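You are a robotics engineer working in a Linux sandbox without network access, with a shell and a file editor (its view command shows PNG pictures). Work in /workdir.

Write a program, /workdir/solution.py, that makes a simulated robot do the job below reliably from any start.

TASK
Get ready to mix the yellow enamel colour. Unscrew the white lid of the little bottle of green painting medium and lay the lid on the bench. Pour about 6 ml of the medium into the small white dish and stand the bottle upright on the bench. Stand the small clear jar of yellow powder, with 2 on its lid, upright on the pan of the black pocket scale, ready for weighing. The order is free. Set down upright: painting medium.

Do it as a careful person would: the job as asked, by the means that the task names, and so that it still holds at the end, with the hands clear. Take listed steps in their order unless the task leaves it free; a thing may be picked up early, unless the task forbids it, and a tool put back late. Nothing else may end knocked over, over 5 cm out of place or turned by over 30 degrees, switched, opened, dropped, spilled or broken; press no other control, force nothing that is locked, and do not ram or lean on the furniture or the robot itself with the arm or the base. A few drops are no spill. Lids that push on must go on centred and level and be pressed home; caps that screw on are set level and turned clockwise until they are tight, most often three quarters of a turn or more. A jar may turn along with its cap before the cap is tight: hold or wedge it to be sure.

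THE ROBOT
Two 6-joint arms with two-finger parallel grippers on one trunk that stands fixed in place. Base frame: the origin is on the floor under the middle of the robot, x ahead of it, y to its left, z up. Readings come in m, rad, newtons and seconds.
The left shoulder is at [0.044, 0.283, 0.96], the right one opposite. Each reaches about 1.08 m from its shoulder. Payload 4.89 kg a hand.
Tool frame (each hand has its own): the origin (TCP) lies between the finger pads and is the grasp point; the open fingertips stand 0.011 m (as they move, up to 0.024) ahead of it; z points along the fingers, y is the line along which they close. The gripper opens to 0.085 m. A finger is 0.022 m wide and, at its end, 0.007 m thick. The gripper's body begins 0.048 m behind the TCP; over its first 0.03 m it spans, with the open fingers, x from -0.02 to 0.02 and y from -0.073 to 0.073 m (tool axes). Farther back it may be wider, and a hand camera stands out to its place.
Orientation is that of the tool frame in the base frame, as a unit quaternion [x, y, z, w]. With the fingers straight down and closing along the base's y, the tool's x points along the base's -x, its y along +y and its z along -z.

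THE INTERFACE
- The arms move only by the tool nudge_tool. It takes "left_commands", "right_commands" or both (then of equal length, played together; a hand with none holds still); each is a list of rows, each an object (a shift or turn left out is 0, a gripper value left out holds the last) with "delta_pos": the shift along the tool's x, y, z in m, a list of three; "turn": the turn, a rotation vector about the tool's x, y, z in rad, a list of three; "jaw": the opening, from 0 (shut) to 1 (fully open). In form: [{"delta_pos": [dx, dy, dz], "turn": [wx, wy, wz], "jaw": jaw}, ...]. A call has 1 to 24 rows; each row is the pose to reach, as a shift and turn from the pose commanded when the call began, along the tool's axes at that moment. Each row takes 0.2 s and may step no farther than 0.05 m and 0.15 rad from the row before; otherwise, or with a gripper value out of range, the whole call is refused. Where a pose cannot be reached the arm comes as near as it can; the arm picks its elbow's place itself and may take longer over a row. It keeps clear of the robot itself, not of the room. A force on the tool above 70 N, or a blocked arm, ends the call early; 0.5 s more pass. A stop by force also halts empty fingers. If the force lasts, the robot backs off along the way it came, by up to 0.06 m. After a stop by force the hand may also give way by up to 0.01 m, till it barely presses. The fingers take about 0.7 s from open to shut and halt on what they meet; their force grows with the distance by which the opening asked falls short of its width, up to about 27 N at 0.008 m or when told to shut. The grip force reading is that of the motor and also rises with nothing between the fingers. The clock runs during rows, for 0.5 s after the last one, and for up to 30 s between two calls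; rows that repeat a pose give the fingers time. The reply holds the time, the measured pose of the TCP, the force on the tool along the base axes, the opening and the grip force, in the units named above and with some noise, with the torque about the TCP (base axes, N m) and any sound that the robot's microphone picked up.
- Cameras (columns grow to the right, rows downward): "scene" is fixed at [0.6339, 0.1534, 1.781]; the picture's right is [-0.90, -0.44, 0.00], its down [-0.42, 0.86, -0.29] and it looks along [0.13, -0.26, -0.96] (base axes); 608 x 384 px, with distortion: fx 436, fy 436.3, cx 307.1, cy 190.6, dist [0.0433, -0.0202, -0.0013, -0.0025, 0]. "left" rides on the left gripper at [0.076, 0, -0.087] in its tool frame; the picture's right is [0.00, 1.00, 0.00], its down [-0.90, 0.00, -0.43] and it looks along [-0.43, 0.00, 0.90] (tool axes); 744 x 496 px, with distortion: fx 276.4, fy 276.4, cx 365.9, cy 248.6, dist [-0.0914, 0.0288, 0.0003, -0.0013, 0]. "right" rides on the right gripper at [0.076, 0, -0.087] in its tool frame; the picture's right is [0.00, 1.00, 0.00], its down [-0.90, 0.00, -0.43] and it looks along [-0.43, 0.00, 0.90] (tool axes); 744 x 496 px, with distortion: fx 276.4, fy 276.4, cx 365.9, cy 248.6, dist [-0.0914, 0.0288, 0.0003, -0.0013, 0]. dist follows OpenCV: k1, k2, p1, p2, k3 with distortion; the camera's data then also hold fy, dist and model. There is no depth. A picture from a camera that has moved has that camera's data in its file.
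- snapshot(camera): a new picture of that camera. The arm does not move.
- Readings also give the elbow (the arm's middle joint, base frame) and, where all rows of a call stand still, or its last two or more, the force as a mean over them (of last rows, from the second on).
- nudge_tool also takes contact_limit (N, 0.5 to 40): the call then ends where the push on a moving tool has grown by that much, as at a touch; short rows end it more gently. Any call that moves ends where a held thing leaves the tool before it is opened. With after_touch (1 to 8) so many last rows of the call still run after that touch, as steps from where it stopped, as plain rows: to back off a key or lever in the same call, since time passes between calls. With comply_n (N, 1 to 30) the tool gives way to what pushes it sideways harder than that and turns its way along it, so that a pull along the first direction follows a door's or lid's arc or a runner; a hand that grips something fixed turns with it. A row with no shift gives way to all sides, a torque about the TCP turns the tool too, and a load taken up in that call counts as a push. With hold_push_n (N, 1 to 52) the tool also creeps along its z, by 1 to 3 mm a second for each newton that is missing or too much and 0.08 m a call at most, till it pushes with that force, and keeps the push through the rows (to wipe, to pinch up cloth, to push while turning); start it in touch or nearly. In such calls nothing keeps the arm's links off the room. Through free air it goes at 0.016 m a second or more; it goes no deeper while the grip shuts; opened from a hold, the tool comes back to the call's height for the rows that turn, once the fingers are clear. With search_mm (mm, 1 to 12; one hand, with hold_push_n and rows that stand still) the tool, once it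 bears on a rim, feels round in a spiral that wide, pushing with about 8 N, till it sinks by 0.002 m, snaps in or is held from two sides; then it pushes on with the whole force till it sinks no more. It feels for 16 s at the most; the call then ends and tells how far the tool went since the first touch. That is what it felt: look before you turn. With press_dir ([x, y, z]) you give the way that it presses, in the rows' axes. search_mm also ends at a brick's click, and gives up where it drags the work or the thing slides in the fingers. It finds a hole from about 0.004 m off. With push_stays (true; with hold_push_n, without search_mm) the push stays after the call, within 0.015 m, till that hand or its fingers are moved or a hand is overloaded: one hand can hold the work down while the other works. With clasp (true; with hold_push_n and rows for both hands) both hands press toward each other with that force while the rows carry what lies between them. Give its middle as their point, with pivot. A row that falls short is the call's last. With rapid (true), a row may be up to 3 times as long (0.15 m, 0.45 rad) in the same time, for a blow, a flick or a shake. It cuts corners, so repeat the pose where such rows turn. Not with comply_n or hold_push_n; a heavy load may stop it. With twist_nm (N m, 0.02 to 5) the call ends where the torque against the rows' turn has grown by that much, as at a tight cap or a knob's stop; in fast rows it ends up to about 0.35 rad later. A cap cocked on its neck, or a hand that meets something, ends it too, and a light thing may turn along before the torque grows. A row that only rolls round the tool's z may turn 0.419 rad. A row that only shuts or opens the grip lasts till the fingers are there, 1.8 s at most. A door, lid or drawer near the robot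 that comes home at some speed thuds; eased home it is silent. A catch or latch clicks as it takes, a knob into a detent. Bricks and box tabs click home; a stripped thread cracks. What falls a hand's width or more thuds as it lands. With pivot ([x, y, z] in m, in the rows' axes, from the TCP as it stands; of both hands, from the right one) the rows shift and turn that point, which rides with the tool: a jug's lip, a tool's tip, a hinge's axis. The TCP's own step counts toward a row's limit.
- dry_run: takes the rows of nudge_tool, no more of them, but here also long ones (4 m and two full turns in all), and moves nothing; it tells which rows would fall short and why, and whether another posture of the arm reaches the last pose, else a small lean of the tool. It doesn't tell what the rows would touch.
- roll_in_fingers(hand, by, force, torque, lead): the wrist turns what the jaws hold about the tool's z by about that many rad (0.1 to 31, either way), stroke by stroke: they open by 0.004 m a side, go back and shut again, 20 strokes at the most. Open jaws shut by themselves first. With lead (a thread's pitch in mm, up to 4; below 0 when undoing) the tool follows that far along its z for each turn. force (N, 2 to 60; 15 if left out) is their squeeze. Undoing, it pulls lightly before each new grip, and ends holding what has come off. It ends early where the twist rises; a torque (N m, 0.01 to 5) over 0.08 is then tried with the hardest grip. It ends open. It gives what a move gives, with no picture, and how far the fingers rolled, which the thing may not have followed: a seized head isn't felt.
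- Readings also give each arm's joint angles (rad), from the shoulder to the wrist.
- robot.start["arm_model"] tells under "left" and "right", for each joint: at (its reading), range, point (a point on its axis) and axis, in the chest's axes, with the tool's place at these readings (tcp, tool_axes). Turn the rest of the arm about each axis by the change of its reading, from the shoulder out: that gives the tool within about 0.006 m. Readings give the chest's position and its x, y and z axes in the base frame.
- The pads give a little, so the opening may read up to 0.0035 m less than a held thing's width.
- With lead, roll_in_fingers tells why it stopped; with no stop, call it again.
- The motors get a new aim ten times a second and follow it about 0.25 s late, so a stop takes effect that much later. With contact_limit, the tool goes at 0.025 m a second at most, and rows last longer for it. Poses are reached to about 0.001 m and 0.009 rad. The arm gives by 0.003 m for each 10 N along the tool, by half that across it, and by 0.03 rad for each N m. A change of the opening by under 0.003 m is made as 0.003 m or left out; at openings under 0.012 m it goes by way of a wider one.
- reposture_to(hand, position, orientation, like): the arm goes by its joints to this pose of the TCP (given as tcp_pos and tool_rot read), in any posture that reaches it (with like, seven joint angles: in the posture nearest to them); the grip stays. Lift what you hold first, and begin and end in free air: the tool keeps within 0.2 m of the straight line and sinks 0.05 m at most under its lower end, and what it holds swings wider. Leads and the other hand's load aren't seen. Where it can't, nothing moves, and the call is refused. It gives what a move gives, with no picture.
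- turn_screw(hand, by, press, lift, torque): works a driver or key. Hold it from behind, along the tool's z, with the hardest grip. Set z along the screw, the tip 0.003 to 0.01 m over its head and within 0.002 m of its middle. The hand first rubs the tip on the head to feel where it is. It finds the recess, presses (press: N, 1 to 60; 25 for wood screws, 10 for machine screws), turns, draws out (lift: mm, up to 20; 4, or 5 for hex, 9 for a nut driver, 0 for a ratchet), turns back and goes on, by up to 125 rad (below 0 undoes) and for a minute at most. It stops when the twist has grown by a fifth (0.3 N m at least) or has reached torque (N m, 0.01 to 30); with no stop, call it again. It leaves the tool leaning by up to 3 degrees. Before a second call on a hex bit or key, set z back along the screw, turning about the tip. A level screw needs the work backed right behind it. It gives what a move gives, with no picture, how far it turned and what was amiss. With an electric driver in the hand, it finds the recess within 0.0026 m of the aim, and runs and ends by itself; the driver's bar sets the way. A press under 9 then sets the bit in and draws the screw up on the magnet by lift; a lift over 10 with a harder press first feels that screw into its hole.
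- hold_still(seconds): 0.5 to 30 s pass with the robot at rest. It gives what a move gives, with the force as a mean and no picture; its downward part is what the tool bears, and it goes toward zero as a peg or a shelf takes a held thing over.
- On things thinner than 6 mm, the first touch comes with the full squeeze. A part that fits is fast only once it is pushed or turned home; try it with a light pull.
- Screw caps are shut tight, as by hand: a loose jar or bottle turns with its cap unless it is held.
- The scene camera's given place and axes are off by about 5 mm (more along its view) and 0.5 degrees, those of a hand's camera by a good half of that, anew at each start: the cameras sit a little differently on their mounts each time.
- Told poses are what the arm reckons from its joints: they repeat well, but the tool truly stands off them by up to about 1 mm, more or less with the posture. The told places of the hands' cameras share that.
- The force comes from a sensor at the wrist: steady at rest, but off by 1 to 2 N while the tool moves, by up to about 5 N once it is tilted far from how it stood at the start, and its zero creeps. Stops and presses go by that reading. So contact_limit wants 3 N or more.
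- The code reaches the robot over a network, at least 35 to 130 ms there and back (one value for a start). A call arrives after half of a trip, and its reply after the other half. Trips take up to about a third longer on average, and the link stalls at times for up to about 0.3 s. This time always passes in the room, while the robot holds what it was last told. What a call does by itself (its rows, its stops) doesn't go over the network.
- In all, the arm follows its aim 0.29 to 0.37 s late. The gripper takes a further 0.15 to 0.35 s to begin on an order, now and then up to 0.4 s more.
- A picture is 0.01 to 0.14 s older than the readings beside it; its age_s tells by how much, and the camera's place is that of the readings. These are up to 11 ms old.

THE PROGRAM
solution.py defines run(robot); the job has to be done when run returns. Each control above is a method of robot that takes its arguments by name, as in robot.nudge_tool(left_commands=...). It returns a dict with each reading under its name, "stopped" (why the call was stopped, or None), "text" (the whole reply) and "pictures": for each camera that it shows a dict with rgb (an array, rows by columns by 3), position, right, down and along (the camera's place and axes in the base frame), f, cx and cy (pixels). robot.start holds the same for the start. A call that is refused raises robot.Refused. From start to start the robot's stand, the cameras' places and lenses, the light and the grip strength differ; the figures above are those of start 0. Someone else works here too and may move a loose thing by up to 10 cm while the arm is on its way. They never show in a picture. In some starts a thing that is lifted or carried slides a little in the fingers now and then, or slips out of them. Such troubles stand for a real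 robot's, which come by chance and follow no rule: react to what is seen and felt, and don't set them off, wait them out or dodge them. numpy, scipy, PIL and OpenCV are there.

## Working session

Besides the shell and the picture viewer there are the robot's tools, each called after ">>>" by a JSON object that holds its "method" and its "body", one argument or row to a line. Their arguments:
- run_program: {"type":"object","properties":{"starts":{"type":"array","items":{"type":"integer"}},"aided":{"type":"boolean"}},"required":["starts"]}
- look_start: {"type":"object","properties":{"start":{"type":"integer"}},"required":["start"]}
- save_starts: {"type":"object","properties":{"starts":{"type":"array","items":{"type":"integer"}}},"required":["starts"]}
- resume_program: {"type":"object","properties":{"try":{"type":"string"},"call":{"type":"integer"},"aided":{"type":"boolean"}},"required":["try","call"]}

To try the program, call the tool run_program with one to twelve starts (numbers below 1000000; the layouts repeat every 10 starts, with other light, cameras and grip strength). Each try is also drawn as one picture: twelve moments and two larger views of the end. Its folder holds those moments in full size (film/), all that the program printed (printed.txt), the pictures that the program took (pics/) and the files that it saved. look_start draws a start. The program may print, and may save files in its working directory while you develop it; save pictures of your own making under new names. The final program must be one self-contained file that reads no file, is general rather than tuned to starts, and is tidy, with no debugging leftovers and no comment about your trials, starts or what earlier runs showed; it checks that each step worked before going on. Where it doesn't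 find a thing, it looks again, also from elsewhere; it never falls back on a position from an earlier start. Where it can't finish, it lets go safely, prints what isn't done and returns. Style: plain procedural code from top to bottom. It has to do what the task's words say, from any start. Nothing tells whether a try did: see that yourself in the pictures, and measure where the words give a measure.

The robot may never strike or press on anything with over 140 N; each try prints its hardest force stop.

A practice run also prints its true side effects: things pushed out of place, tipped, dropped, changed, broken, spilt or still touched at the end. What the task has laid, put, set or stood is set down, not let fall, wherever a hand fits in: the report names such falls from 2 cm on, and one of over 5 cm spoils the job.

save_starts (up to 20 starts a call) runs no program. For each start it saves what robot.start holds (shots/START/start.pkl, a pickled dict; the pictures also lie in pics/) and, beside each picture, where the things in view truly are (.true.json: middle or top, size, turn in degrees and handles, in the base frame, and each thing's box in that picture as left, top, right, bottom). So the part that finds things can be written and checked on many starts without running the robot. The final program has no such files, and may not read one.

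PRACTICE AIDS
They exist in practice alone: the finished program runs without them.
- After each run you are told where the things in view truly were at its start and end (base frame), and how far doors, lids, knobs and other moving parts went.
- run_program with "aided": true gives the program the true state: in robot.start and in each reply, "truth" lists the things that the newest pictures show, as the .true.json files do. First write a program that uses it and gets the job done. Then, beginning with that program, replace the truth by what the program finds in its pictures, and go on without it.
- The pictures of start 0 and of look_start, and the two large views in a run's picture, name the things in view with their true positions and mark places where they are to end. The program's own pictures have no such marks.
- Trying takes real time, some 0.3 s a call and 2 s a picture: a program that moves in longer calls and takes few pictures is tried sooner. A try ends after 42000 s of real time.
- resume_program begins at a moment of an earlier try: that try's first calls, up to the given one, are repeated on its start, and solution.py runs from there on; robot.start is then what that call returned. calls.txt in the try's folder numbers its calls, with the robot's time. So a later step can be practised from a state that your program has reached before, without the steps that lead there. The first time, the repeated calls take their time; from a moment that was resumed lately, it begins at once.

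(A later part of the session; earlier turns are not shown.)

View /workdir/pics/scenes.png

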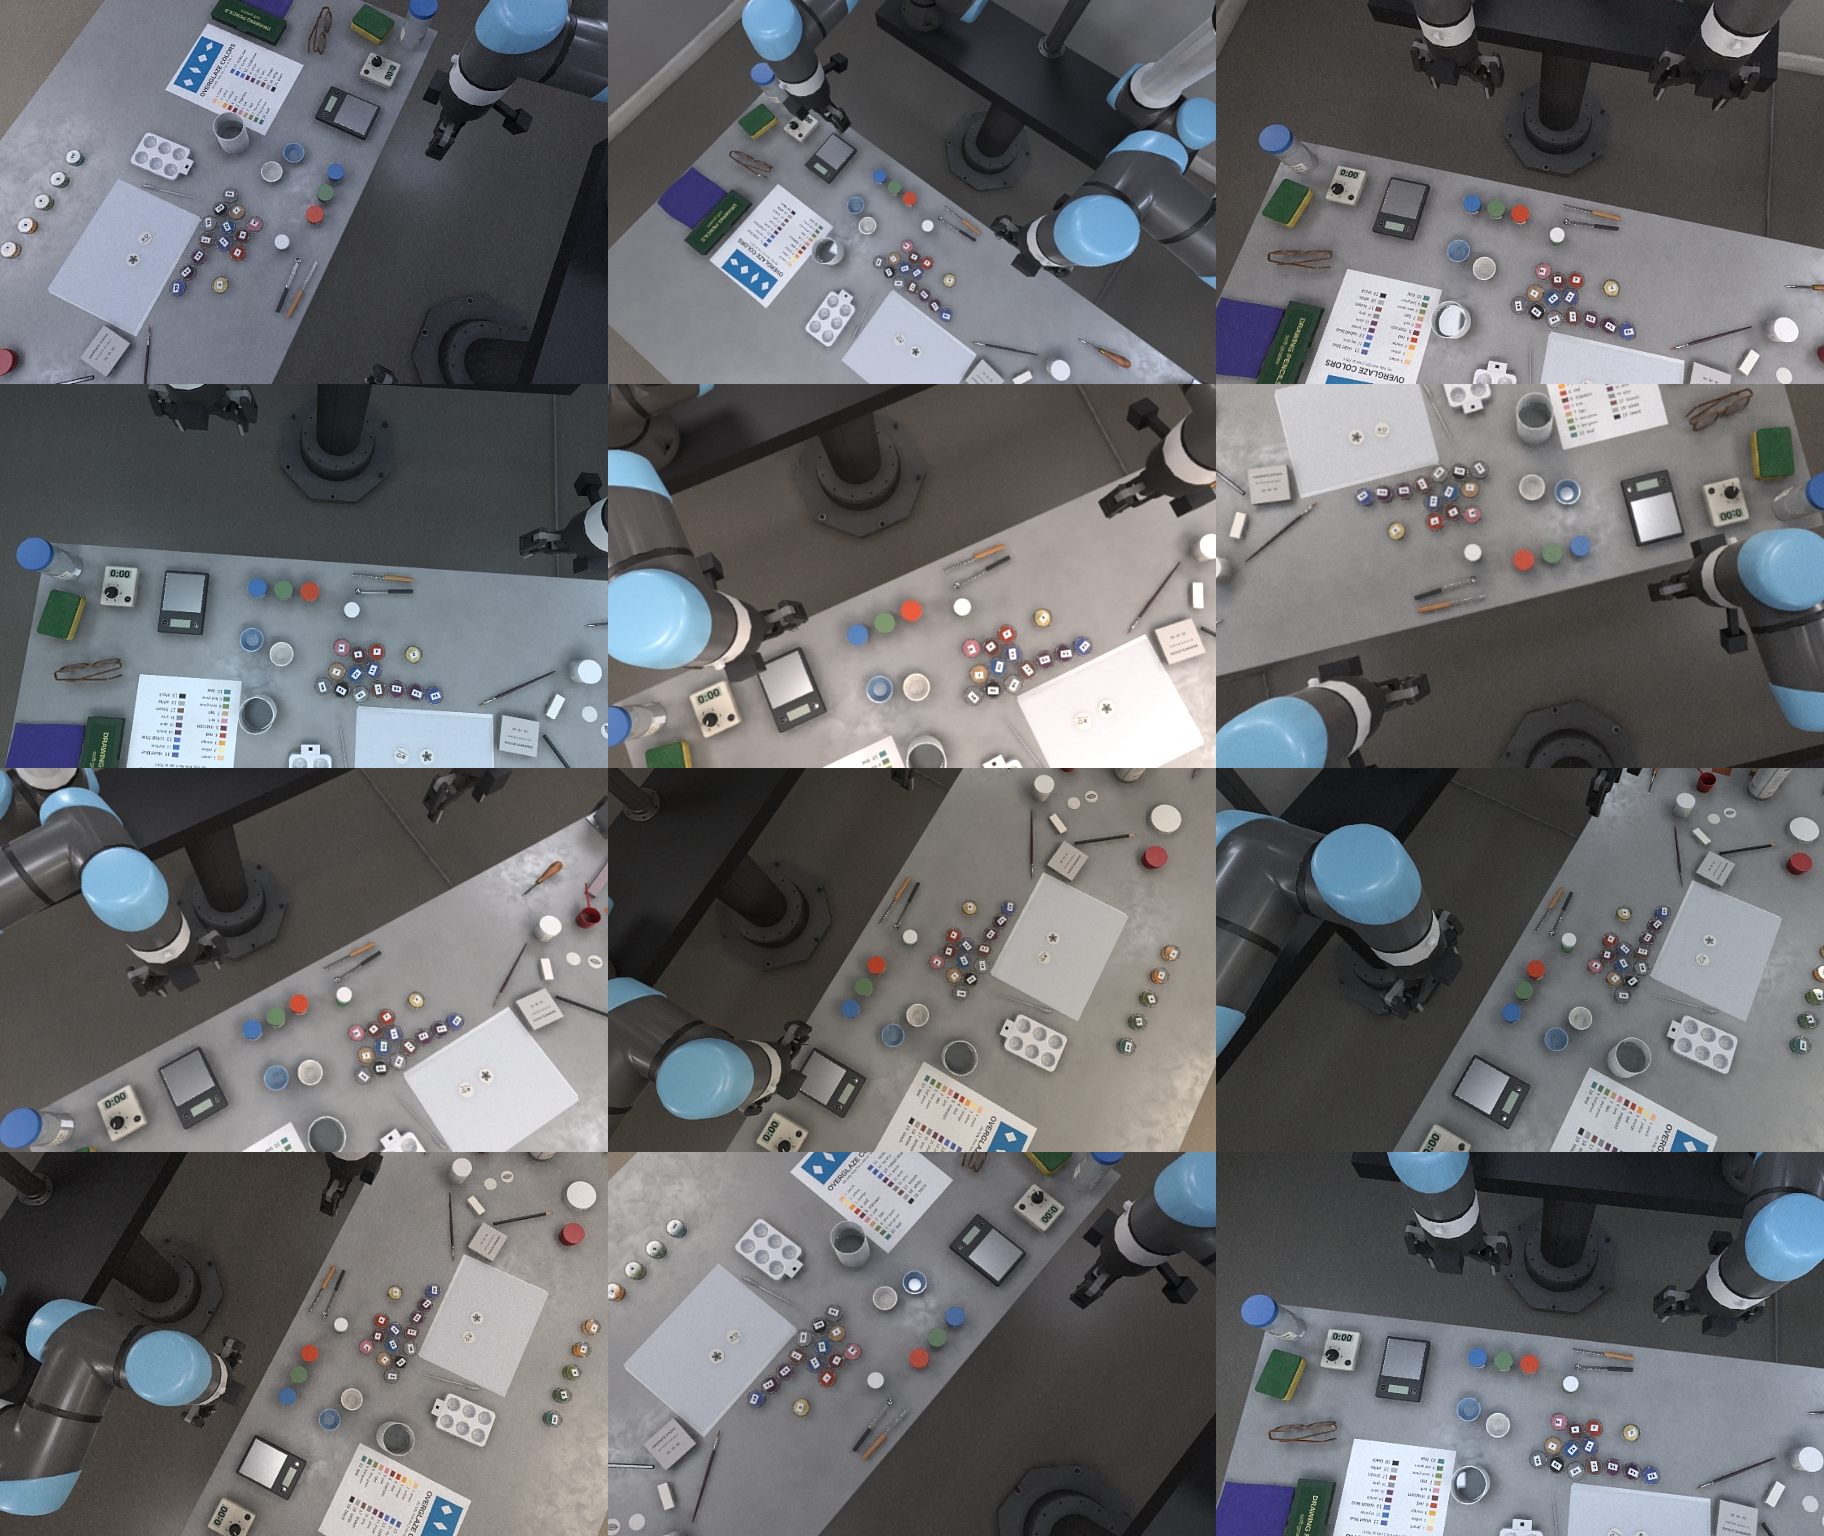

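```bash
mkdir -p /workdir/dev && cd /workdir/dev && cat > base.py <<'EOF'
import math, pickle, time
import cv2
import numpy as np
from scipy.spatial.transform import Rotation as Rot

NOW = {}
UP = np.array([0.0, 0.0, 1.0])

def unit(v):
    v = np.asarray(v, float)
    return v / np.linalg.norm(v)

def note(reply):
    NOW.update(reply)
    return reply

def pose(hand):
    return np.array(NOW[hand + "_tcp_pos"], float), Rot.from_quat(NOW[hand + "_tool_rot"]).as_matrix()

def tool_axes(heading, lean):
    """Fingers lean from straight down toward the heading; camera on the upper / front side."""
    h = np.array([math.cos(heading), math.sin(heading), 0.0])
    z = math.sin(lean) * h - math.cos(lean) * UP
    x = math.cos(lean) * h + math.sin(lean) * UP
    return np.column_stack([x, np.cross(z, x), z])

def move(robot, hand, pos=None, rot=None, jaw=None, step=0.04, turn=0.13, **kw):
    while True:
        p, R = pose(hand)
        if pos is None: pos = p
        if rot is None: rot = R
        d = R.T @ (np.asarray(pos) - p)
        w = Rot.from_matrix(R.T @ rot).as_rotvec()
        n = max(1, math.ceil(np.linalg.norm(d) / step), math.ceil(np.linalg.norm(w) / turn))
        rows = []
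        for i in range(1, min(n, 24) + 1):
            row = {"delta_pos": (d * i / n).tolist(), "turn": (w * i / n).tolist()}
            if jaw is not None: row["jaw"] = jaw
            rows.append(row)
        r = note(robot.nudge_tool(**{hand + "_commands": rows}, **kw))
        if r["stopped"]: print("STOP", r["stopped"])
        if n <= 24 or r["stopped"]:
            p, R = pose(hand)
            print(hand, 'at', p.round(4), 'err', (p - pos).round(4), round(float(Rot.from_matrix(R.T @ rot).magnitude()), 4), NOW[hand + '_joint angles'], NOW[hand+'_wrist_force'], NOW[hand+'_grip_width'])
            return r

def grip(robot, hand, width):
    r = note(robot.nudge_tool(**{hand + "_commands": [{"jaw": width / 0.085}]}))
    print(hand, 'grip', NOW[hand+'_grip_width'], NOW[hand+'_finger_force'], NOW[hand+'_wrist_force'], r['stopped'])
    return r

SHOTS = []
def snap(robot, cam, tag=''):
    r = note(robot.snapshot(camera=cam))
    pic = r["pictures"][cam]
    pickle.dump({'pic': pic, 'now': {k: v for k, v in NOW.items() if k not in ('pictures',)}}, open(f"snap{len(SHOTS):03d}_{cam}_{tag}.pkl", "wb"))
    SHOTS.append(1)
    return pic

def truth(name):
    for t in TRUTH.values():
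        if t['name'] == name: return t
TRUTH = {}
EOF
cat > e1.py <<'EOF'
def run(robot):
    note(robot.start)
    print(robot.start.get('truth'))
    import os; print(os.getcwd(), os.listdir('.'), os.path.exists('/workdir/dev'))
    B = np.array([0.65, 0.03, 0.8])
    R0 = tool_axes(math.pi, 0)
    r = move(robot, 'left', B + [0.04, 0.07, 0.16], R0)
    print(r['text'], list(r['pictures']), [k for k in r])
    snap(robot, 'left')
    move(robot, 'left', B + [0.0, 0.0, 0.10], R0)
    snap(robot, 'left')
    move(robot, 'left', [0.731, 0.167, 0.87], R0)
    snap(robot, 'left')
    move(robot, 'left', [0.65, 0.3, 1.0], R0)
    move(robot, 'right', [0.75, -0.11, 0.95], R0)
    snap(robot, 'right')
    move(robot, 'right', [0.75, -0.11, 0.87], R0)
    snap(robot, 'right')
    move(robot, 'right', [0.635, -0.33, 0.92], R0)
    snap(robot, 'right')
    move(robot, 'right', [0.55, -0.3, 1.0], R0)
    R1 = tool_axes(-math.pi/2, math.radians(60))
    move(robot, 'left', B + [0, 0.1, 0.15], R1)
    snap(robot, 'left')
    move(robot, 'left', B + [0, 0, 0.02] - 0.06*R1[:,2], R1)
    snap(robot, 'left')
    snap(robot, 'scene')
    snap(robot, 'right')
    for i in range(5):
        r = note(robot.hold_still(seconds=3)); print(r['left_wrist_force'], r['left_ft_torque'], r['right_wrist_force'], r['right_ft_torque'])
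    print(r['text'])
EOF
cat base.py e1.py > ../solution.py
```

```text
(no output)
```

>>> {"method": "run_program", "body": {
  "starts": [1],
  "aided": true
}}

```text
start 1: the program ran to its end; ended at 39 s after 25 calls; force stops 0; side effects: none; picture: runs/002_start1/film.png
truly, at the start (base frame, m): painting medium bottle middle [0.65, 0.03, 0.825], turned -90.0 degrees; white mixing dish middle [0.75, -0.11, 0.81], turned -90.0 degrees; work bench top [0.83, 0.2, 0.8], turned -90.0 degrees; yellow powder jar middle [0.731, 0.167, 0.809], turned -90.0 degrees; scale pan top [0.635, -0.33, 0.819], turned -90.0 degrees; sky blue paint pot lid middle [0.615, -0.172, 0.827], turned -90.0 degrees; scale tare key middle [0.701, -0.298, 0.815], slid to -0.0 (shut 0.0, open 0.002); pocket scale middle [0.655, -0.33, 0.809], turned -90.0 degrees; scale power key middle [0.701, -0.362, 0.815], slid to -0.0 (shut 0.0, open 0.002); sky blue paint pot middle [0.615, -0.172, 0.815], turned -90.0 degrees; leaf green paint pot lid middle [0.615, -0.116, 0.827], turned -90.0 degrees; blue mixing dish middle [0.725, -0.175, 0.81], turned -90.0 degrees; timer start key middle [0.658, -0.446, 0.819], slid to -0.0 (shut 0.0, open 0.002); leaf green paint pot middle [0.615, -0.116, 0.815], turned -90.0 degrees; jar lid middle [0.731, 0.167, 0.815], turned -90.0 degrees; powder spoon middle [0.6, 0.101, 0.803], turned -86.0 degrees
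truly, at the end (base frame, m): painting medium bottle middle [0.65, 0.03, 0.825], turned -90.0 degrees; white mixing dish middle [0.75, -0.11, 0.81], turned -90.0 degrees; work bench top [0.83, 0.2, 0.8], turned -90.0 degrees; yellow powder jar middle [0.731, 0.167, 0.809], turned -90.0 degrees; scale pan top [0.635, -0.33, 0.819], turned -90.0 degrees; painting medium bottle lid middle [0.65, 0.03, 0.846], turned -90.0 degrees; powder spoon middle [0.6, 0.101, 0.803], turned -86.0 degrees; jar lid middle [0.731, 0.09, 0.815], turned -90.0 degrees; red powder jar middle [0.731, 0.09, 0.809], turned -90.0 degrees; jar lid middle [0.741, 0.052, 0.815], turned -90.0 degrees; mixing spatula middle [0.568, 0.097, 0.804], turned -92.0 degrees; maroon powder jar middle [0.741, 0.052, 0.809], turned -90.0 degrees; jar lid middle [0.728, 0.016, 0.815], turned -90.0 degrees; pink powder jar middle [0.728, 0.016, 0.809], turned -90.0 degrees; jar lid middle [0.731, 0.167, 0.815], turned -90.0 degrees; jar lid middle [0.769, 0.084, 0.815], turned -90.0 degrees
truly, parts that move: scale tare key slides from 0 (shut) to 2 (open) mm: -0 at the start, -0 to -0 on the way, -0 at the end; scale power key slides from 0 (shut) to 2 (open) mm: -0 at the start, -0 to -0 on the way, -0 at the end; timer start key slides from 0 (shut) to 2 (open) mm: -0 at the start, -0 to -0 on the way, -0 at the end; timer dial turns from 0 (shut) to 300 (open) degrees: 0 at the start, 0 to 0 on the way, 0 at the end
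ool's z of", 'chest position', 'chest axes', 'truth', 'pictures']
left at [0.65   0.0303 0.9009] err [0.     0.0003 0.0009] 0.0028 [0.393, 0.6, 0.0, 1.414, 2.014, 1.573, 0.393] [0.0, 0.4, -0.6] 0.0852
left at [0.7308 0.1667 0.8695] err [-0.0002 -0.0003 -0.0005] 0.0049 [0.171, 0.656, 0.0, 1.408, 2.061, 1.566, 0.171] [-0.2, 0.2, -0.2] 0.0852
left at [0.6495 0.3005 0.9995] err [-0.0005  0.0005 -0.0005] 0.0045 [-0.026, 0.276, 0.0, 1.627, 1.902, 1.567, -0.028] [0.0, -0.1, -0.8] 0.0852
right at [ 0.7498 -0.1105  0.9503] err [-0.0002 -0.0005  0.0003] 0.0 [0.244, 0.674, 0.0, 1.154, 1.827, 1.571, 0.244] [0.0, -0.3, 0.1] 0.0852
right at [ 0.7504 -0.1103  0.8703] err [ 0.0004 -0.0003  0.0003] 0.0 [0.244, 0.742, 0.0, 1.251, 1.993, 1.571, 0.244] [0.3, -0.3, 0.4] 0.0852
right at [ 0.6345 -0.3302  0.9193] err [-0.0005 -0.0002 -0.0007] 0.0 [-0.077, 0.312, 0.0, 1.803, 2.115, 1.571, -0.077] [0.5, 0.3, -0.1] 0.0852
right at [ 0.5505 -0.2997  1.    ] err [0.0005 0.0003 0.    ] 0.0 [-0.028, 0.051, 0.0, 1.892, 1.943, 1.571, -0.028] [0.3, -0.3, -0.3] 0.0852
left at [0.6503 0.1301 0.9507] err [0.0003 0.0001 0.0007] 0.0063 [-0.091, 0.447, 0.0, 1.833, 2.129, 0.536, 1.393] [2.1, 1.0, -2.0] 0.0852
left at [0.65   0.0811 0.8494] err [ 0.     -0.0009 -0.0006] 0.0043 [-0.009, 0.672, 0.0, 1.861, 2.517, 0.52, 1.557] [1.7, 0.7, -1.1] 0.0852
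[1.9, 1.1, -0.9] [-0.13, 0.09, -0.21] [0.2, 0.2, 0.1] [-0.03, 0.03, 0.0]
[2.0, 1.1, -1.0] [-0.14, 0.1, -0.25] [0.1, 0.0, 0.0] [0.01, 0.02, -0.01]
[2.2, 0.9, -0.9] [-0.13, 0.11, -0.26] [0.4, -0.1, -0.1] [0.02, 0.07, 0.0]
[2.3, 1.0, -1.0] [-0.14, 0.12, -0.28] [0.2, 0.0, 0.0] [-0.01, 0.03, -0.01]
[2.1, 1.1, -0.9] [-0.14, 0.11, -0.25] [0.5, 0.1, 0.2] [-0.01, 0.08, -0.01]
t: 38.9
left_tcp_pos: [0.6499, 0.0812, 0.8495]
left_tool_rot: [0.613, -0.61, 0.355, 0.355]
left_wrist_force: [2.1, 1.1, -0.9]
left_mean force: [2.01, 0.96, -0.92]
left_ft_torque: [-0.14, 0.11, -0.25]
left_grip_width: 0.0852
left_finger_force: 0.1
left_joint angles: [-0.009, 0.672, 0.0, 1.862, 2.522, 0.518, 1.559]
left_elbow: [0.3251, 0.415, 1.293]
right_tcp_pos: [0.5514, -0.2992, 0.9999]
right_tool_rot: [0.0, 1.0, 0.0, 0.0]
right_wrist_force: [0.5, 0.1, 0.2]
right_mean force: [0.23, -0.06, 0.12]
right_ft_torque: [-0.01, 0.08, -0.01]
right_grip_width: 0.0852
right_finger_force: 0.0
right_joint angles: [-0.026, 0.054, 0.0, 1.888, 1.943, 1.571, -0.026]
right_elbow: [0.083, -0.414, 1.3841]
chest position: [0.0001, -0.0001, 0.9601]
chest axes: [[1.0, 0.0, 0.0], [0.0, 1.0, 0.0], [0.0, 0.0, 1.0]]
```

```bash
cd /workdir/runs/002_start1; ls -R . | head -100; cut -c1-1500 printed.txt | head -40; cat calls.txt
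```

```text
.:
calls.txt
film
film.png
pics
printed.txt
snap000_left_.pkl
snap001_left_.pkl
snap002_left_.pkl
snap003_right_.pkl
snap004_right_.pkl
snap005_right_.pkl
snap006_left_.pkl
snap007_left_.pkl
snap008_scene_.pkl
snap009_right_.pkl
solution.py

./film:
00_0s.png
01_5s.png
02_5s.png
03_11s.png
04_20s.png
05_20s.png
06_21s.png
07_21s.png
08_28s.png
09_35s.png
10_35s.png
11_39s.png

./pics:
000_left.json
000_left.png
000_right.json
000_right.png
000_scene.json
000_scene.png
002_left.json
002_left.png
004_left.json
004_left.png
007_left.json
007_left.png
010_right.json
010_right.png
013_right.json
013_right.png
015_right.json
015_right.png
019_left.json
019_left.png
021_left.json
021_left.png
022_scene.json
022_scene.png
023_right.json
023_right.png
[{'name': 'painting medium bottle', 'centre': [0.65, 0.03, 0.825], 'size': [0.028, 0.028, 0.05], 'yaw': -90.0, 'tilt': 0, 'foot_top_z': [0.8, 0.85]}, {'name': 'white mixing dish', 'centre': [0.75, -0.11, 0.81], 'size': [0.05, 0.05, 0.02], 'yaw': -90.0, 'tilt': 0, 'foot_top_z': [0.8, 0.82]}, {'name': 'work bench', 'top': [0.83, 0.2, 0.8], 'size': [1.64, 0.54], 'yaw': -90.0}, {'name': 'yellow powder jar', 'centre': [0.731, 0.167, 0.809], 'size': [0.037, 0.037, 0.018], 'yaw': -90.0, 'tilt': 0, 'foot_top_z': [0.8, 0.818]}, {'name': 'scale pan', 'top': [0.635, -0.33, 0.819], 'size': [0.08, 0.08], 'yaw': -90.0}, {'name': 'sky blue paint pot lid', 'centre': [0.615, -0.172, 0.827], 'size': [0.04, 0.04, 0.009], 'yaw': -90.0, 'tilt': 0, 'foot_top_z': [0.823, 0.832]}, {'name': 'scale tare key', 'centre': [0.701, -0.298, 0.815], 'handles': [[0.701, -0.298, 0.817]], 'moves': 'slides', 'axis': [0.0, 0.0, -1.0], 'now': -0.0, 'shut_open': [0.0, 0.002]}, {'name': 'pocket scale', 'centre': [0.655, -0.33, 0.809], 'size': [0.095, 0.135, 0.019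], 'yaw': -90.0, 'tilt': 0, 'foot_top_z': [0.8, 0.819]}, {'name': 'scale power key', 'centre': [0.701, -0.362, 0.815], 'handles': [[0.701, -0.362, 0.817]], 'moves': 'slides', 'axis': [0.0, 0.0, -1.0], 'now': -0.0, 'shut_open': [0.0, 0.002]}, {'name': 'sky blue paint pot', 'centre': [0.615, -0.172, 0.815], 'size': [0.036, 0.036, 0.03], 'yaw': -90.0, 'tilt': 0, 'foot_top_z': [0.8, 0.83]}, {'name': 'leaf green paint pot lid', 'centre': [0.615, -0.116, 0.827], '
/workdir/runs/002_start1 ['.link', 'solution.py', 'printed.txt', 'pics'] True
left at [0.6897 0.0995 0.9593] err [-0.0003 -0.0005 -0.0007] 0.002 [0.279, 0.548, 0.0, 1.337, 1.885, 1.573, 0.279] [0.1, 0.2, -1.1] 0.0852
t: 1.9
left_tcp_pos: [0.6897, 0.0995, 0.9593]
left_tool_rot: [0.0, 1.0, 0.001, 0.0]
left_wrist_force: [0.1, 0.2, -1.1]
left_ft_torque: [-0.03, 0.02, 0.01]
left_grip_width: 0.0852
left_finger_force: 0.1
left_joint angles: [0.279, 0.548, 0.0, 1.337, 1.885, 1.573, 0.279]
left_elbow: [0.271, 0.3522, 1.3231]
right_tcp_pos: [0.6261, -0.2805, 1.1007]
right_tool_rot: [0.0, 1.0, -0.001, 0.0]
right_wrist_force: [0.0, -0.3, 0.0]
right_ft_torque: [0.04, -0.01, 0.01]
right_grip_width: 0.0852
right_finger_force: 0.2
right_joint angles: [0.01, 0.183, 0.0, 1.478, 1.662, 1.573, 0.01]
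right_elbow: [0.137, -0.4119, 1.3778]
left joints allow a turn about the tool's z of: [3.316, -2.793]
chest position: [0.0001, -0.0002, 0.9601]
chest axes: [[1.0, -0.0001, 0.0], [0.0001, 1.0, 0.0001], [0.0, -0.0001, 1.0]] [] ['stopped', 'text', 't', 'left_tcp_pos', 'left_tool_rot', 'left_wrist_force', 'left_ft_torque', 'left_grip_width', 'left_finger_force', 'left_joint angles', 'left_elbow', 'right_tcp_pos', 'right_tool_rot', 'right_wrist_force', 'right_ft_torque', 'right_grip_width', 'right_finger_force', 'right_joint angles', 'right_elbow', "left joints allow a turn about the tool's z of", 'chest position', 'chest axes', 'truth', 'pictures']
left at [0.65   0.0303 0.9009] err [0.     0.0003 0.0009] 0.0028 [0.393, 0.6, 0.0, 1.414, 2.014, 1.573, 0.393] [0.0, 0.4, -0.6] 0.0852
left at [0.7308 0.1667 0.8695] err [-0.0002 -0.0003 -0.0005] 0.0049 [0.171, 0.656, 0.0, 1.408, 2.061, 1.566, 0.171] [-0.2, 0.2, -0.2] 0.0852
left at [0.6495 0.3005 0.9995] err [-0.0005  0.0005 -0.0005] 0.0045 [-0.026, 0.276, 0.0, 1.627, 1.902, 1.567, -0.028] [0.0, -0.1, -0.8] 0.0852
right at [ 0.7498 -0.1105  0.9503] err [-0.0002 -0.0005  0.0003] 0.0 [0.244, 0.674, 0.0, 1.154, 1.827, 1.571, 0.244] [0.0, -0.3, 0.1] 0.0852
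right at [ 0.7504 -0.1103  0.8703] err [ 0.0004 -0.0003  0.0003] 0.0 [0.244, 0.742, 0.0, 1.251, 1.993, 1.571, 0.244] [0.3, -0.3, 0.4] 0.0852
right at [ 0.6345 -0.3302  0.9193] err [-0.0005 -0.0002 -0.0007] 0.0 [-0.077, 0.312, 0.0, 1.803, 2.115, 1.571, -0.077] [0.5, 0.3, -0.1] 0.0852
right at [ 0.5505 -0.2997  1.    ] err [0.0005 0.0003 0.    ] 0.0 [-0.028, 0.051, 0.0, 1.892, 1.943, 1.571, -0.028] [0.3, -0.3, -0.3] 0.0852
left at [0.6503 0.1301 0.9507] err [0.0003 0.0001 0.0007] 0.0063 [-0.091, 0.447, 0.0, 1.833, 2.129, 0.536, 1.393] [2.1, 1.0, -2.0] 0.0852
left at [0.65   0.0811 0.8494] err [ 0.     -0.0009 -0.0006] 0.0043 [-0.009, 0.672, 0.0, 1.861, 2.517, 0.52, 1.557] [1.7, 0.7, -1.1] 0.0852
[1.9, 1.1, -0.9] [-0.13, 0.09, -0.21] [0.2, 0.2, 0.1] [-0.03, 0.03, 0.0]
[2.0, 1.1, -1.0] [-0.14, 0.1, -0.25] [0.1, 0.0, 0.0] [0.01, 0.02, -0.01]
[2.2, 0.9, -0.9] [-0.13, 0.11, -0.26] [0.4, -0.1, -0.1] [0.02, 0.07, 0.0]
[2.3, 1.0, -1.0] [-0.14, 0.12, -0.28] [0.2, 0.0, 0.0] [-0.01, 0.03, -0.01]
[2.1, 1.1, -0.9] [-0.14, 0.11, -0.25] [0.5, 0.1, 0.2] [-0.01, 0.08, -0.01]
t: 38.9
left_tcp_pos: [0.6499, 0.0812, 0.8495]
left_tool_rot: [0.613, -0.61, 0.355, 0.355]
1 1.9 s nudge_tool
2 1.9 s snapshot
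3 3.3 s nudge_tool
4 3.3 s snapshot
5 5.0 s nudge_tool
6 5.0 s snapshot
7 7.0 s nudge_tool
8 9.9 s nudge_tool
9 10.0 s snapshot
10 11.3 s nudge_tool
11 11.3 s snapshot
12 13.6 s nudge_tool
13 13.6 s snapshot
14 16.0 s nudge_tool
15 19.7 s nudge_tool
16 19.7 s snapshot
17 21.0 s nudge_tool
18 21.1 s snapshot
19 21.1 s snapshot
20 21.2 s snapshot
21 24.8 s hold_still
22 28.3 s hold_still
23 31.8 s hold_still
24 35.4 s hold_still
25 38.9 s hold_still
```

View /workdir/runs/002_start1/film.png

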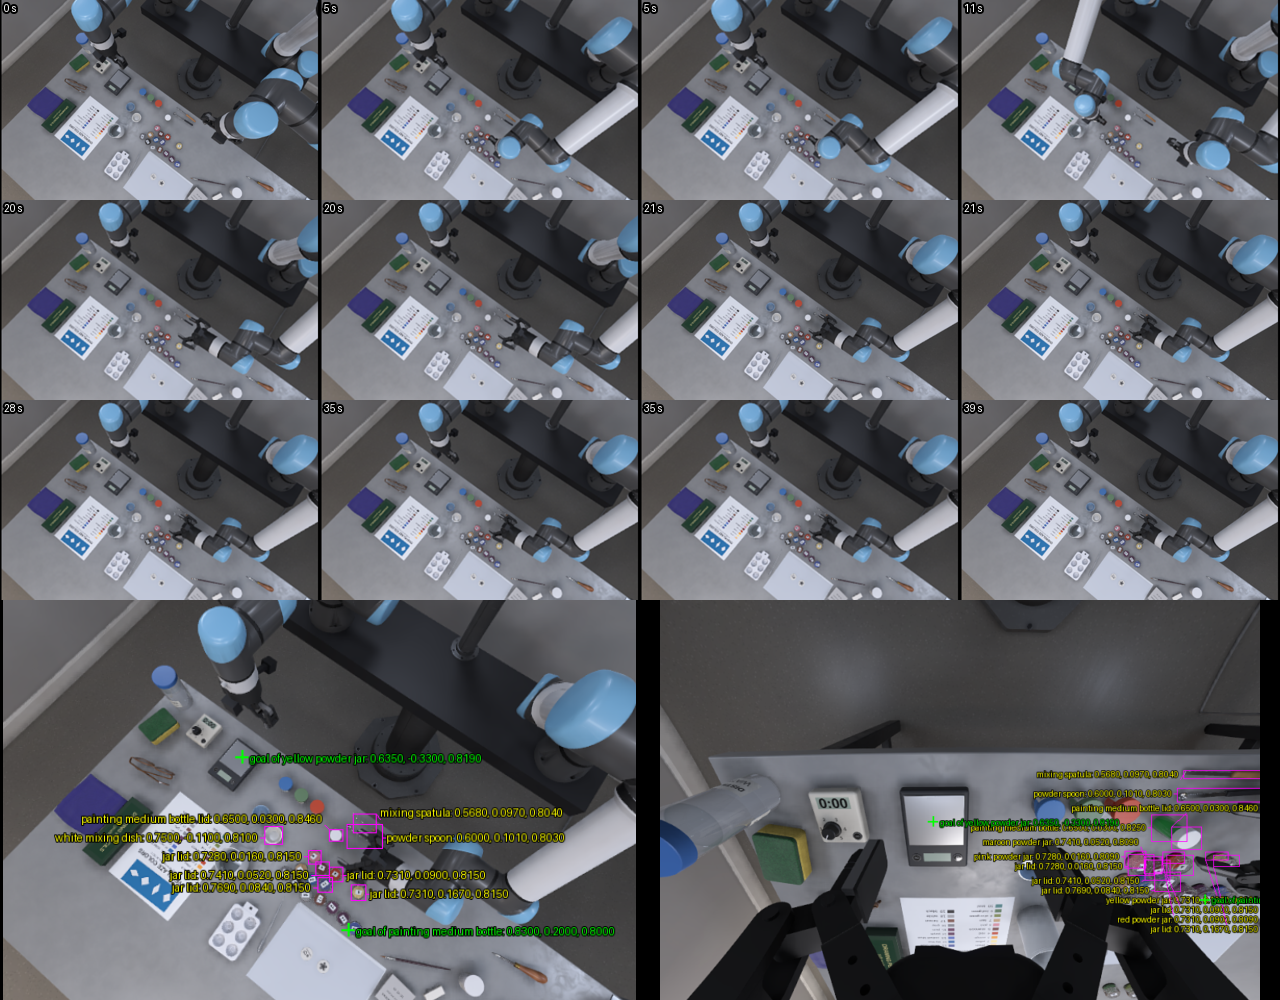

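```bash
cd /workdir; cat > dev/mont.py <<'EOF'
#!/usr/bin/env python3
# mont.py out cols scale crop(x0,y0,x1,y1|-) files...
import sys, cv2, numpy as np, os
out, cols, scale, crop = sys.argv[1], int(sys.argv[2]), float(sys.argv[3]), sys.argv[4]
ims=[]
for f in sys.argv[5:]:
    im=cv2.imread(f)
    if crop!='-':
        x0,y0,x1,y1=map(int,crop.split(',')); im=im[y0:y1,x0:x1]
    im=cv2.resize(im,None,fx=scale,fy=scale,interpolation=cv2.INTER_CUBIC if scale>=1 else cv2.INTER_AREA)
    parts=f.split('/')
    lab=' '.join([p.split('start')[-1] for p in parts if 'start' in p]+[parts[-1][:-4]])
    cv2.putText(im,lab,(2,12),0,0.4,(0,255,255),1)
    ims.append(im)
h=max(i.shape[0] for i in ims); w=max(i.shape[1] for i in ims)
rows=(len(ims)+cols-1)//cols
M=np.zeros((rows*h,cols*w,3),np.uint8)
for k,i in enumerate(ims): M[k//cols*h:k//cols*h+i.shape[0],k%cols*w:k%cols*w+i.shape[1]]=i
cv2.imwrite('/workdir/pics/'+out,M)
EOF
chmod +x dev/mont.py; P=runs/002_start1/pics; dev/mont.py m.png 2 1 - $P/002_left.png $P/004_left.png $P/007_left.png $P/013_right.png $P/015_right.png $P/021_left.png
```

```text
(no output)
```

View /workdir/pics/m.png

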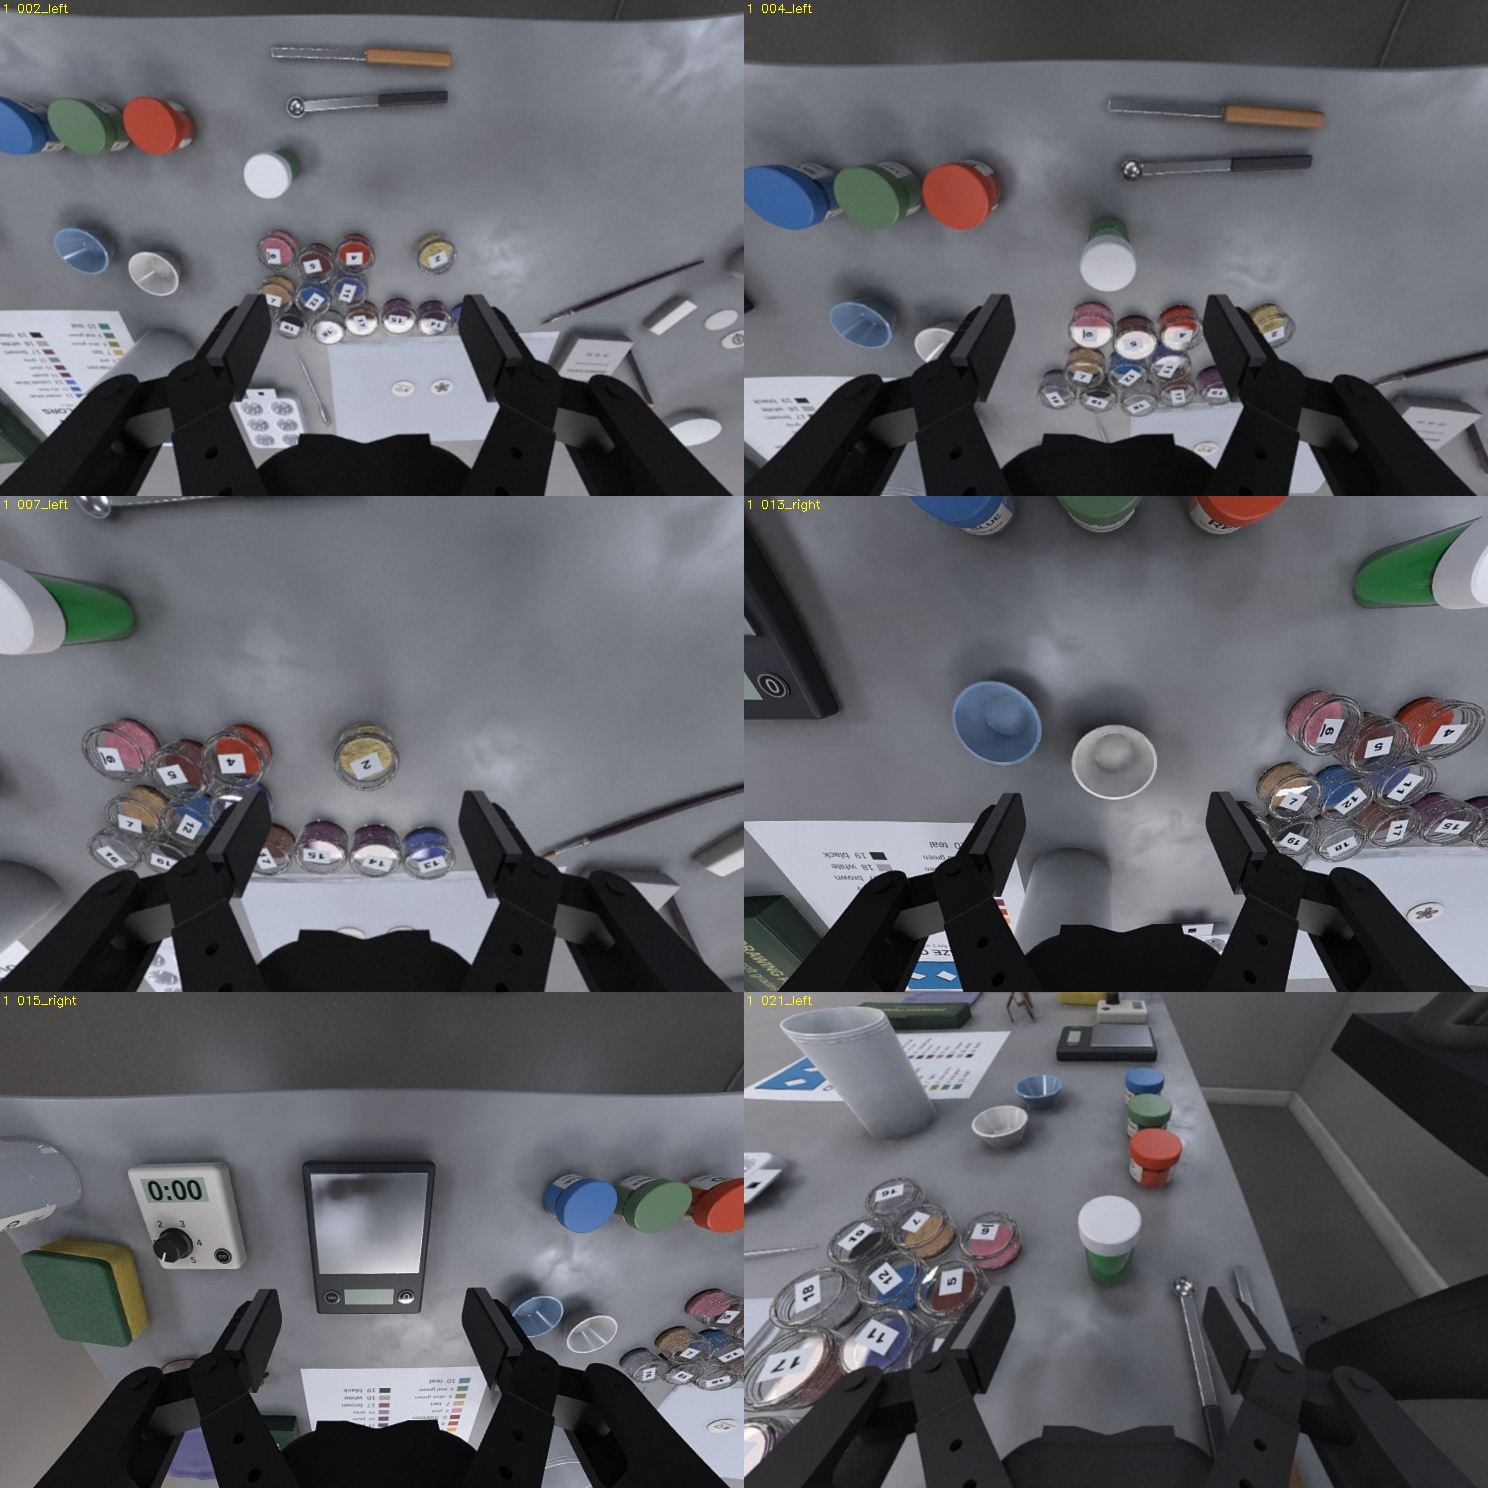

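```bash
cd /workdir/dev && cat > e2.py <<'EOF'
def run(robot):
    note(robot.start)
    T = {t['name']: t for t in robot.start['truth']}
    B = np.array(T['painting medium bottle']['centre']); B[2] = 0.8
    R0 = tool_axes(math.pi, 0)
    hd = math.radians(-83)
    R1 = tool_axes(hd, math.radians(72))
    G = B + [0, 0, 0.020] - 0.011 * R1[:, 2]
    move(robot, 'left', B + [0, 0.1, 0.15], R1, jaw=0.6)
    snap(robot, 'left')
    snap(robot, 'right')
    move(robot, 'left', G - 0.07*R1[:,2], R1)
    snap(robot, 'left')
    print([t for t in NOW['truth'] if 'medium' in t['name']])
    move(robot, 'left', G, R1, contact_limit=6)
    snap(robot, 'left')
    grip(robot, 'left', 0)
    snap(robot, 'left')
    R2 = tool_axes(math.radians(90), math.radians(70))
    move(robot, 'right', B + [0, -0.15, 0.15], R2)
    move(robot, 'right', B + [0, -0.04, 0.06], R2)
    snap(robot, 'right')
    move(robot, 'right', B + [0, -0.15, 0.2], R2)
    move(robot, 'right', B + [-0.1, -0.15, 0.2], R0)
    R3 = tool_axes(math.pi, math.radians(-30))
    move(robot, 'right', B + [-0.14, 0.03, 0.15], R3)
    move(robot, 'right', B + [-0.14, 0.03, 0.03], R3)
    snap(robot, 'right')
    snap(robot, 'left')
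    move(robot, 'right', B + [-0.14, 0.0, 0.2], R3)
    R4 = tool_axes(hd, 0)
    move(robot, 'right', B + [0, -0.08, 0.16], R4, jaw=0.55)
    move(robot, 'right', B + [0, 0.0, 0.10], R4)
    snap(robot, 'right')
    snap(robot, 'left')
    move(robot, 'right', B + [0, 0.0, 0.065], R4, contact_limit=6)
    snap(robot, 'right')
    snap(robot, 'left')
    snap(robot, 'scene')
    for s in (1, -1):
        r = robot.dry_run(right_commands=[{'turn': [0, 0, s*0.13*i]} for i in range(1, 24)])
        print(r['text'], list(r))
    r = robot.dry_run(right_commands=[{'delta_pos': [0, 0, 0.001*i]} for i in range(1, 24)])
    print(r['text'])
EOF
cat base.py e2.py > ../solution.py
```

```text
(no output)
```

>>> {"method": "run_program", "body": {
  "starts": [1],
  "aided": true
}}

```text
start 1: the program ran to its end; ended at 34 s after 30 calls; force stops 0; side effects: medium/cap is still touched; picture: runs/003_start1/film.png
truly, at the start (base frame, m): painting medium bottle middle [0.65, 0.03, 0.825], turned -90.0 degrees; white mixing dish middle [0.75, -0.11, 0.81], turned -90.0 degrees; work bench top [0.83, 0.2, 0.8], turned -90.0 degrees; yellow powder jar middle [0.731, 0.167, 0.809], turned -90.0 degrees; scale pan top [0.635, -0.33, 0.819], turned -90.0 degrees; sky blue paint pot lid middle [0.615, -0.172, 0.827], turned -90.0 degrees; scale tare key middle [0.701, -0.298, 0.815], slid to -0.0 (shut 0.0, open 0.002); pocket scale middle [0.655, -0.33, 0.809], turned -90.0 degrees; scale power key middle [0.701, -0.362, 0.815], slid to -0.0 (shut 0.0, open 0.002); sky blue paint pot middle [0.615, -0.172, 0.815], turned -90.0 degrees; leaf green paint pot lid middle [0.615, -0.116, 0.827], turned -90.0 degrees; blue mixing dish middle [0.725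, -0.175, 0.81], turned -90.0 degrees; timer start key middle [0.658, -0.446, 0.819], slid to -0.0 (shut 0.0, open 0.002); leaf green paint pot middle [0.615, -0.116, 0.815], turned -90.0 degrees; jar lid middle [0.731, 0.167, 0.815], turned -90.0 degrees; powder spoon middle [0.6, 0.101, 0.803], turned -86.0 degrees
truly, at the end (base frame, m): painting medium bottle middle [0.65, 0.03, 0.825], turned -90.0 degrees; white mixing dish middle [0.75, -0.11, 0.81], turned -90.0 degrees; work bench top [0.83, 0.2, 0.8], turned -90.0 degrees; scale pan top [0.635, -0.33, 0.819], turned -90.0 degrees; painting medium bottle lid middle [0.65, 0.03, 0.846], turned -90.0 degrees; jar lid middle [0.728, 0.016, 0.815], turned -90.0 degrees; jar lid middle [0.731, 0.09, 0.815], turned -90.0 degrees; powder spoon middle [0.6, 0.101, 0.803], turned -86.0 degrees; pink powder jar middle [0.728, 0.016, 0.809], turned -90.0 degrees; jar lid middle [0.741, 0.052, 0.815], turned -90.0 degrees; red powder jar middle [0.731, 0.09, 0.809], turned -90.0 degrees; maroon powder jar middle [0.741, 0.052, 0.809], turned -90.0 degrees; red paint pot lid middle [0.615, -0.06, 0.827], turned -90.0 degrees; red paint pot middle [0.615, -0.06, 0.815], turned -90.0 degrees; mixing spatula middle [0.568, 0.097, 0.804], turned -92.0 degrees; jar lid middle [0.769, 0.084, 0.815], turned -90.0 degrees
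truly, parts that move: scale tare key slides from 0 (shut) to 2 (open) mm: -0 at the start, -0 to -0 on the way, -0 at the end; scale power key slides from 0 (shut) to 2 (open) mm: -0 at the start, -0 to -0 on the way, -0 at the end; timer start key slides from 0 (shut) to 2 (open) mm: -0 at the start, -0 to -0 on the way, -0 at the end
t': 0, 'foot_top_z': [0.8, 0.85]}, {'name': 'painting medium bottle lid', 'centre': [0.65, 0.03, 0.846], 'size': [0.032, 0.032, 0.011], 'yaw': -90.0, 'tilt': 0, 'foot_top_z': [0.841, 0.852]}]
STOP stopped in row 2 (left hand): the arm was blocked (forearm on something outside); the commanded pose is now the measured one
left at [0.6467 0.0545 0.8436] err [-0.002   0.0141  0.0202] 0.0083 [0.005, 0.845, 0.0, 1.911, 3.15, 0.339, 1.983] [3.1, 0.7, -1.5] 0.0513
left grip 0.0312 35.0 [2.7, 1.0, -1.9] None
right at [ 0.6505 -0.12    0.9499] err [ 0.0005  0.     -0.0001] 0.004 [-0.105, 0.496, 0.0, 1.843, 2.058, 0.368, 1.271] [1.5, -0.7, -1.3] 0.0852
right at [ 0.6494 -0.0099  0.8605] err [-0.0006  0.0001  0.0005] 0.0031 [0.08, 0.796, 0.0, 1.808, 2.827, 0.356, 1.812] [1.8, -0.4, -1.5] 0.0852
right at [ 0.6491 -0.1206  0.9995] err [-0.0009 -0.0006 -0.0005] 0.0069 [-0.106, 0.415, 0.0, 1.812, 1.943, 0.361, 1.262] [2.0, 0.5, -2.3] 0.0852
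right at [ 0.5516 -0.1198  1.0003] err [0.0016 0.0002 0.0003] 0.0082 [0.314, 0.22, 0.0, 1.693, 1.906, 1.571, 0.314] [0.6, 0.2, 0.1] 0.0852
right at [0.5099 0.0596 0.9501] err [-0.0001 -0.0004  0.0001] 0.0055 [0.74, 0.384, 0.0, 1.827, 2.618, 1.918, 0.663] [0.0, -1.2, 0.6] 0.0852
right at [0.5098 0.0611 0.8295] err [-0.0002  0.0011 -0.0005] 0.0057 [0.737, 0.593, 0.0, 1.899, 2.896, 1.909, 0.665] [0.1, -0.9, 0.8] 0.0852
right at [0.5091 0.0295 1.0001] err [-0.0009 -0.0005  0.0001] 0.0069 [0.7, 0.267, 0.0, 1.845, 2.532, 1.904, 0.632] [-0.2, -0.8, 0.0] 0.0852
right at [ 0.6503 -0.0502  0.9597] err [ 0.0003 -0.0002 -0.0003] 0.0048 [0.365, 0.522, 0.0, 1.377, 1.899, 1.567, -1.326] [-0.3, 0.2, 0.3] 0.0471
right at [0.6494 0.0301 0.8996] err [-0.0006  0.0001 -0.0004] 0.0071 [0.473, 0.679, 0.0, 1.281, 1.96, 1.576, -1.218] [0.0, -0.4, 0.2] 0.0471
STOP stopped in row 1 (right hand): the force on the tool changed by as much as was asked (hand on the other arm); the commanded pose now lies on the row's line, as far along as the tool got
right at [0.6501 0.0296 0.8684] err [ 0.0001 -0.0004  0.0034] 0.0081 [0.468, 0.71, 0.0, 1.314, 2.025, 1.566, -1.23] [-0.1, 0.1, 1.4] 0.0471
every row is in reach ['stopped', 'text', 'every row is in reach', 'truth', 'pictures']
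right hand would fall short: row 15, 16, 17, 18, 19, 20, 21, 22, 23 (row 15: joint 6 at its end (1 is at the shoulder); short by 0.001 m and 0.122 rad; another posture of the arm reaches the last pose) ['stopped', 'text', 'right hand would fall short', 'truth', 'pictures']
every row is in reach
```

```bash
cd /workdir; P=runs/003_start1/pics; head -5 runs/003_start1/printed.txt | cut -c1-300; dev/mont.py m.png 3 0.85 - $(ls $P/*.png | grep -v 000_)
```

```text
left at [0.6495 0.13   0.9498] err [-0.0005  0.     -0.0002] 0.0036 [-0.131, 0.497, 0.0, 1.963, 2.424, 0.316, 1.532] [2.2, 0.4, -2.2] 0.0513
left at [0.6403 0.1058 0.8452] err [-0.0003 -0.0007  0.0002] 0.0037 [-0.087, 0.752, 0.0, 1.99, 2.855, 0.319, 1.689] [2.4, 0.6, -1.5] 0.0513
[{'name': 'painting medium bottle', 'centre': [0.65, 0.03, 0.825], 'size': [0.028, 0.028, 0.05], 'yaw': -90.0, 'tilt': 0, 'foot_top_z': [0.8, 0.85]}, {'name': 'painting medium bottle lid', 'centre': [0.65, 0.03, 0.846], 'size': [0.032, 0.032, 0.011], 'yaw': -90.0, 'tilt': 0, 'foot_top_z': [0.841, 0.
STOP stopped in row 2 (left hand): the arm was blocked (forearm on something outside); the commanded pose is now the measured one
left at [0.6467 0.0545 0.8436] err [-0.002   0.0141  0.0202] 0.0083 [0.005, 0.845, 0.0, 1.911, 3.15, 0.339, 1.983] [3.1, 0.7, -1.5] 0.0513
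```

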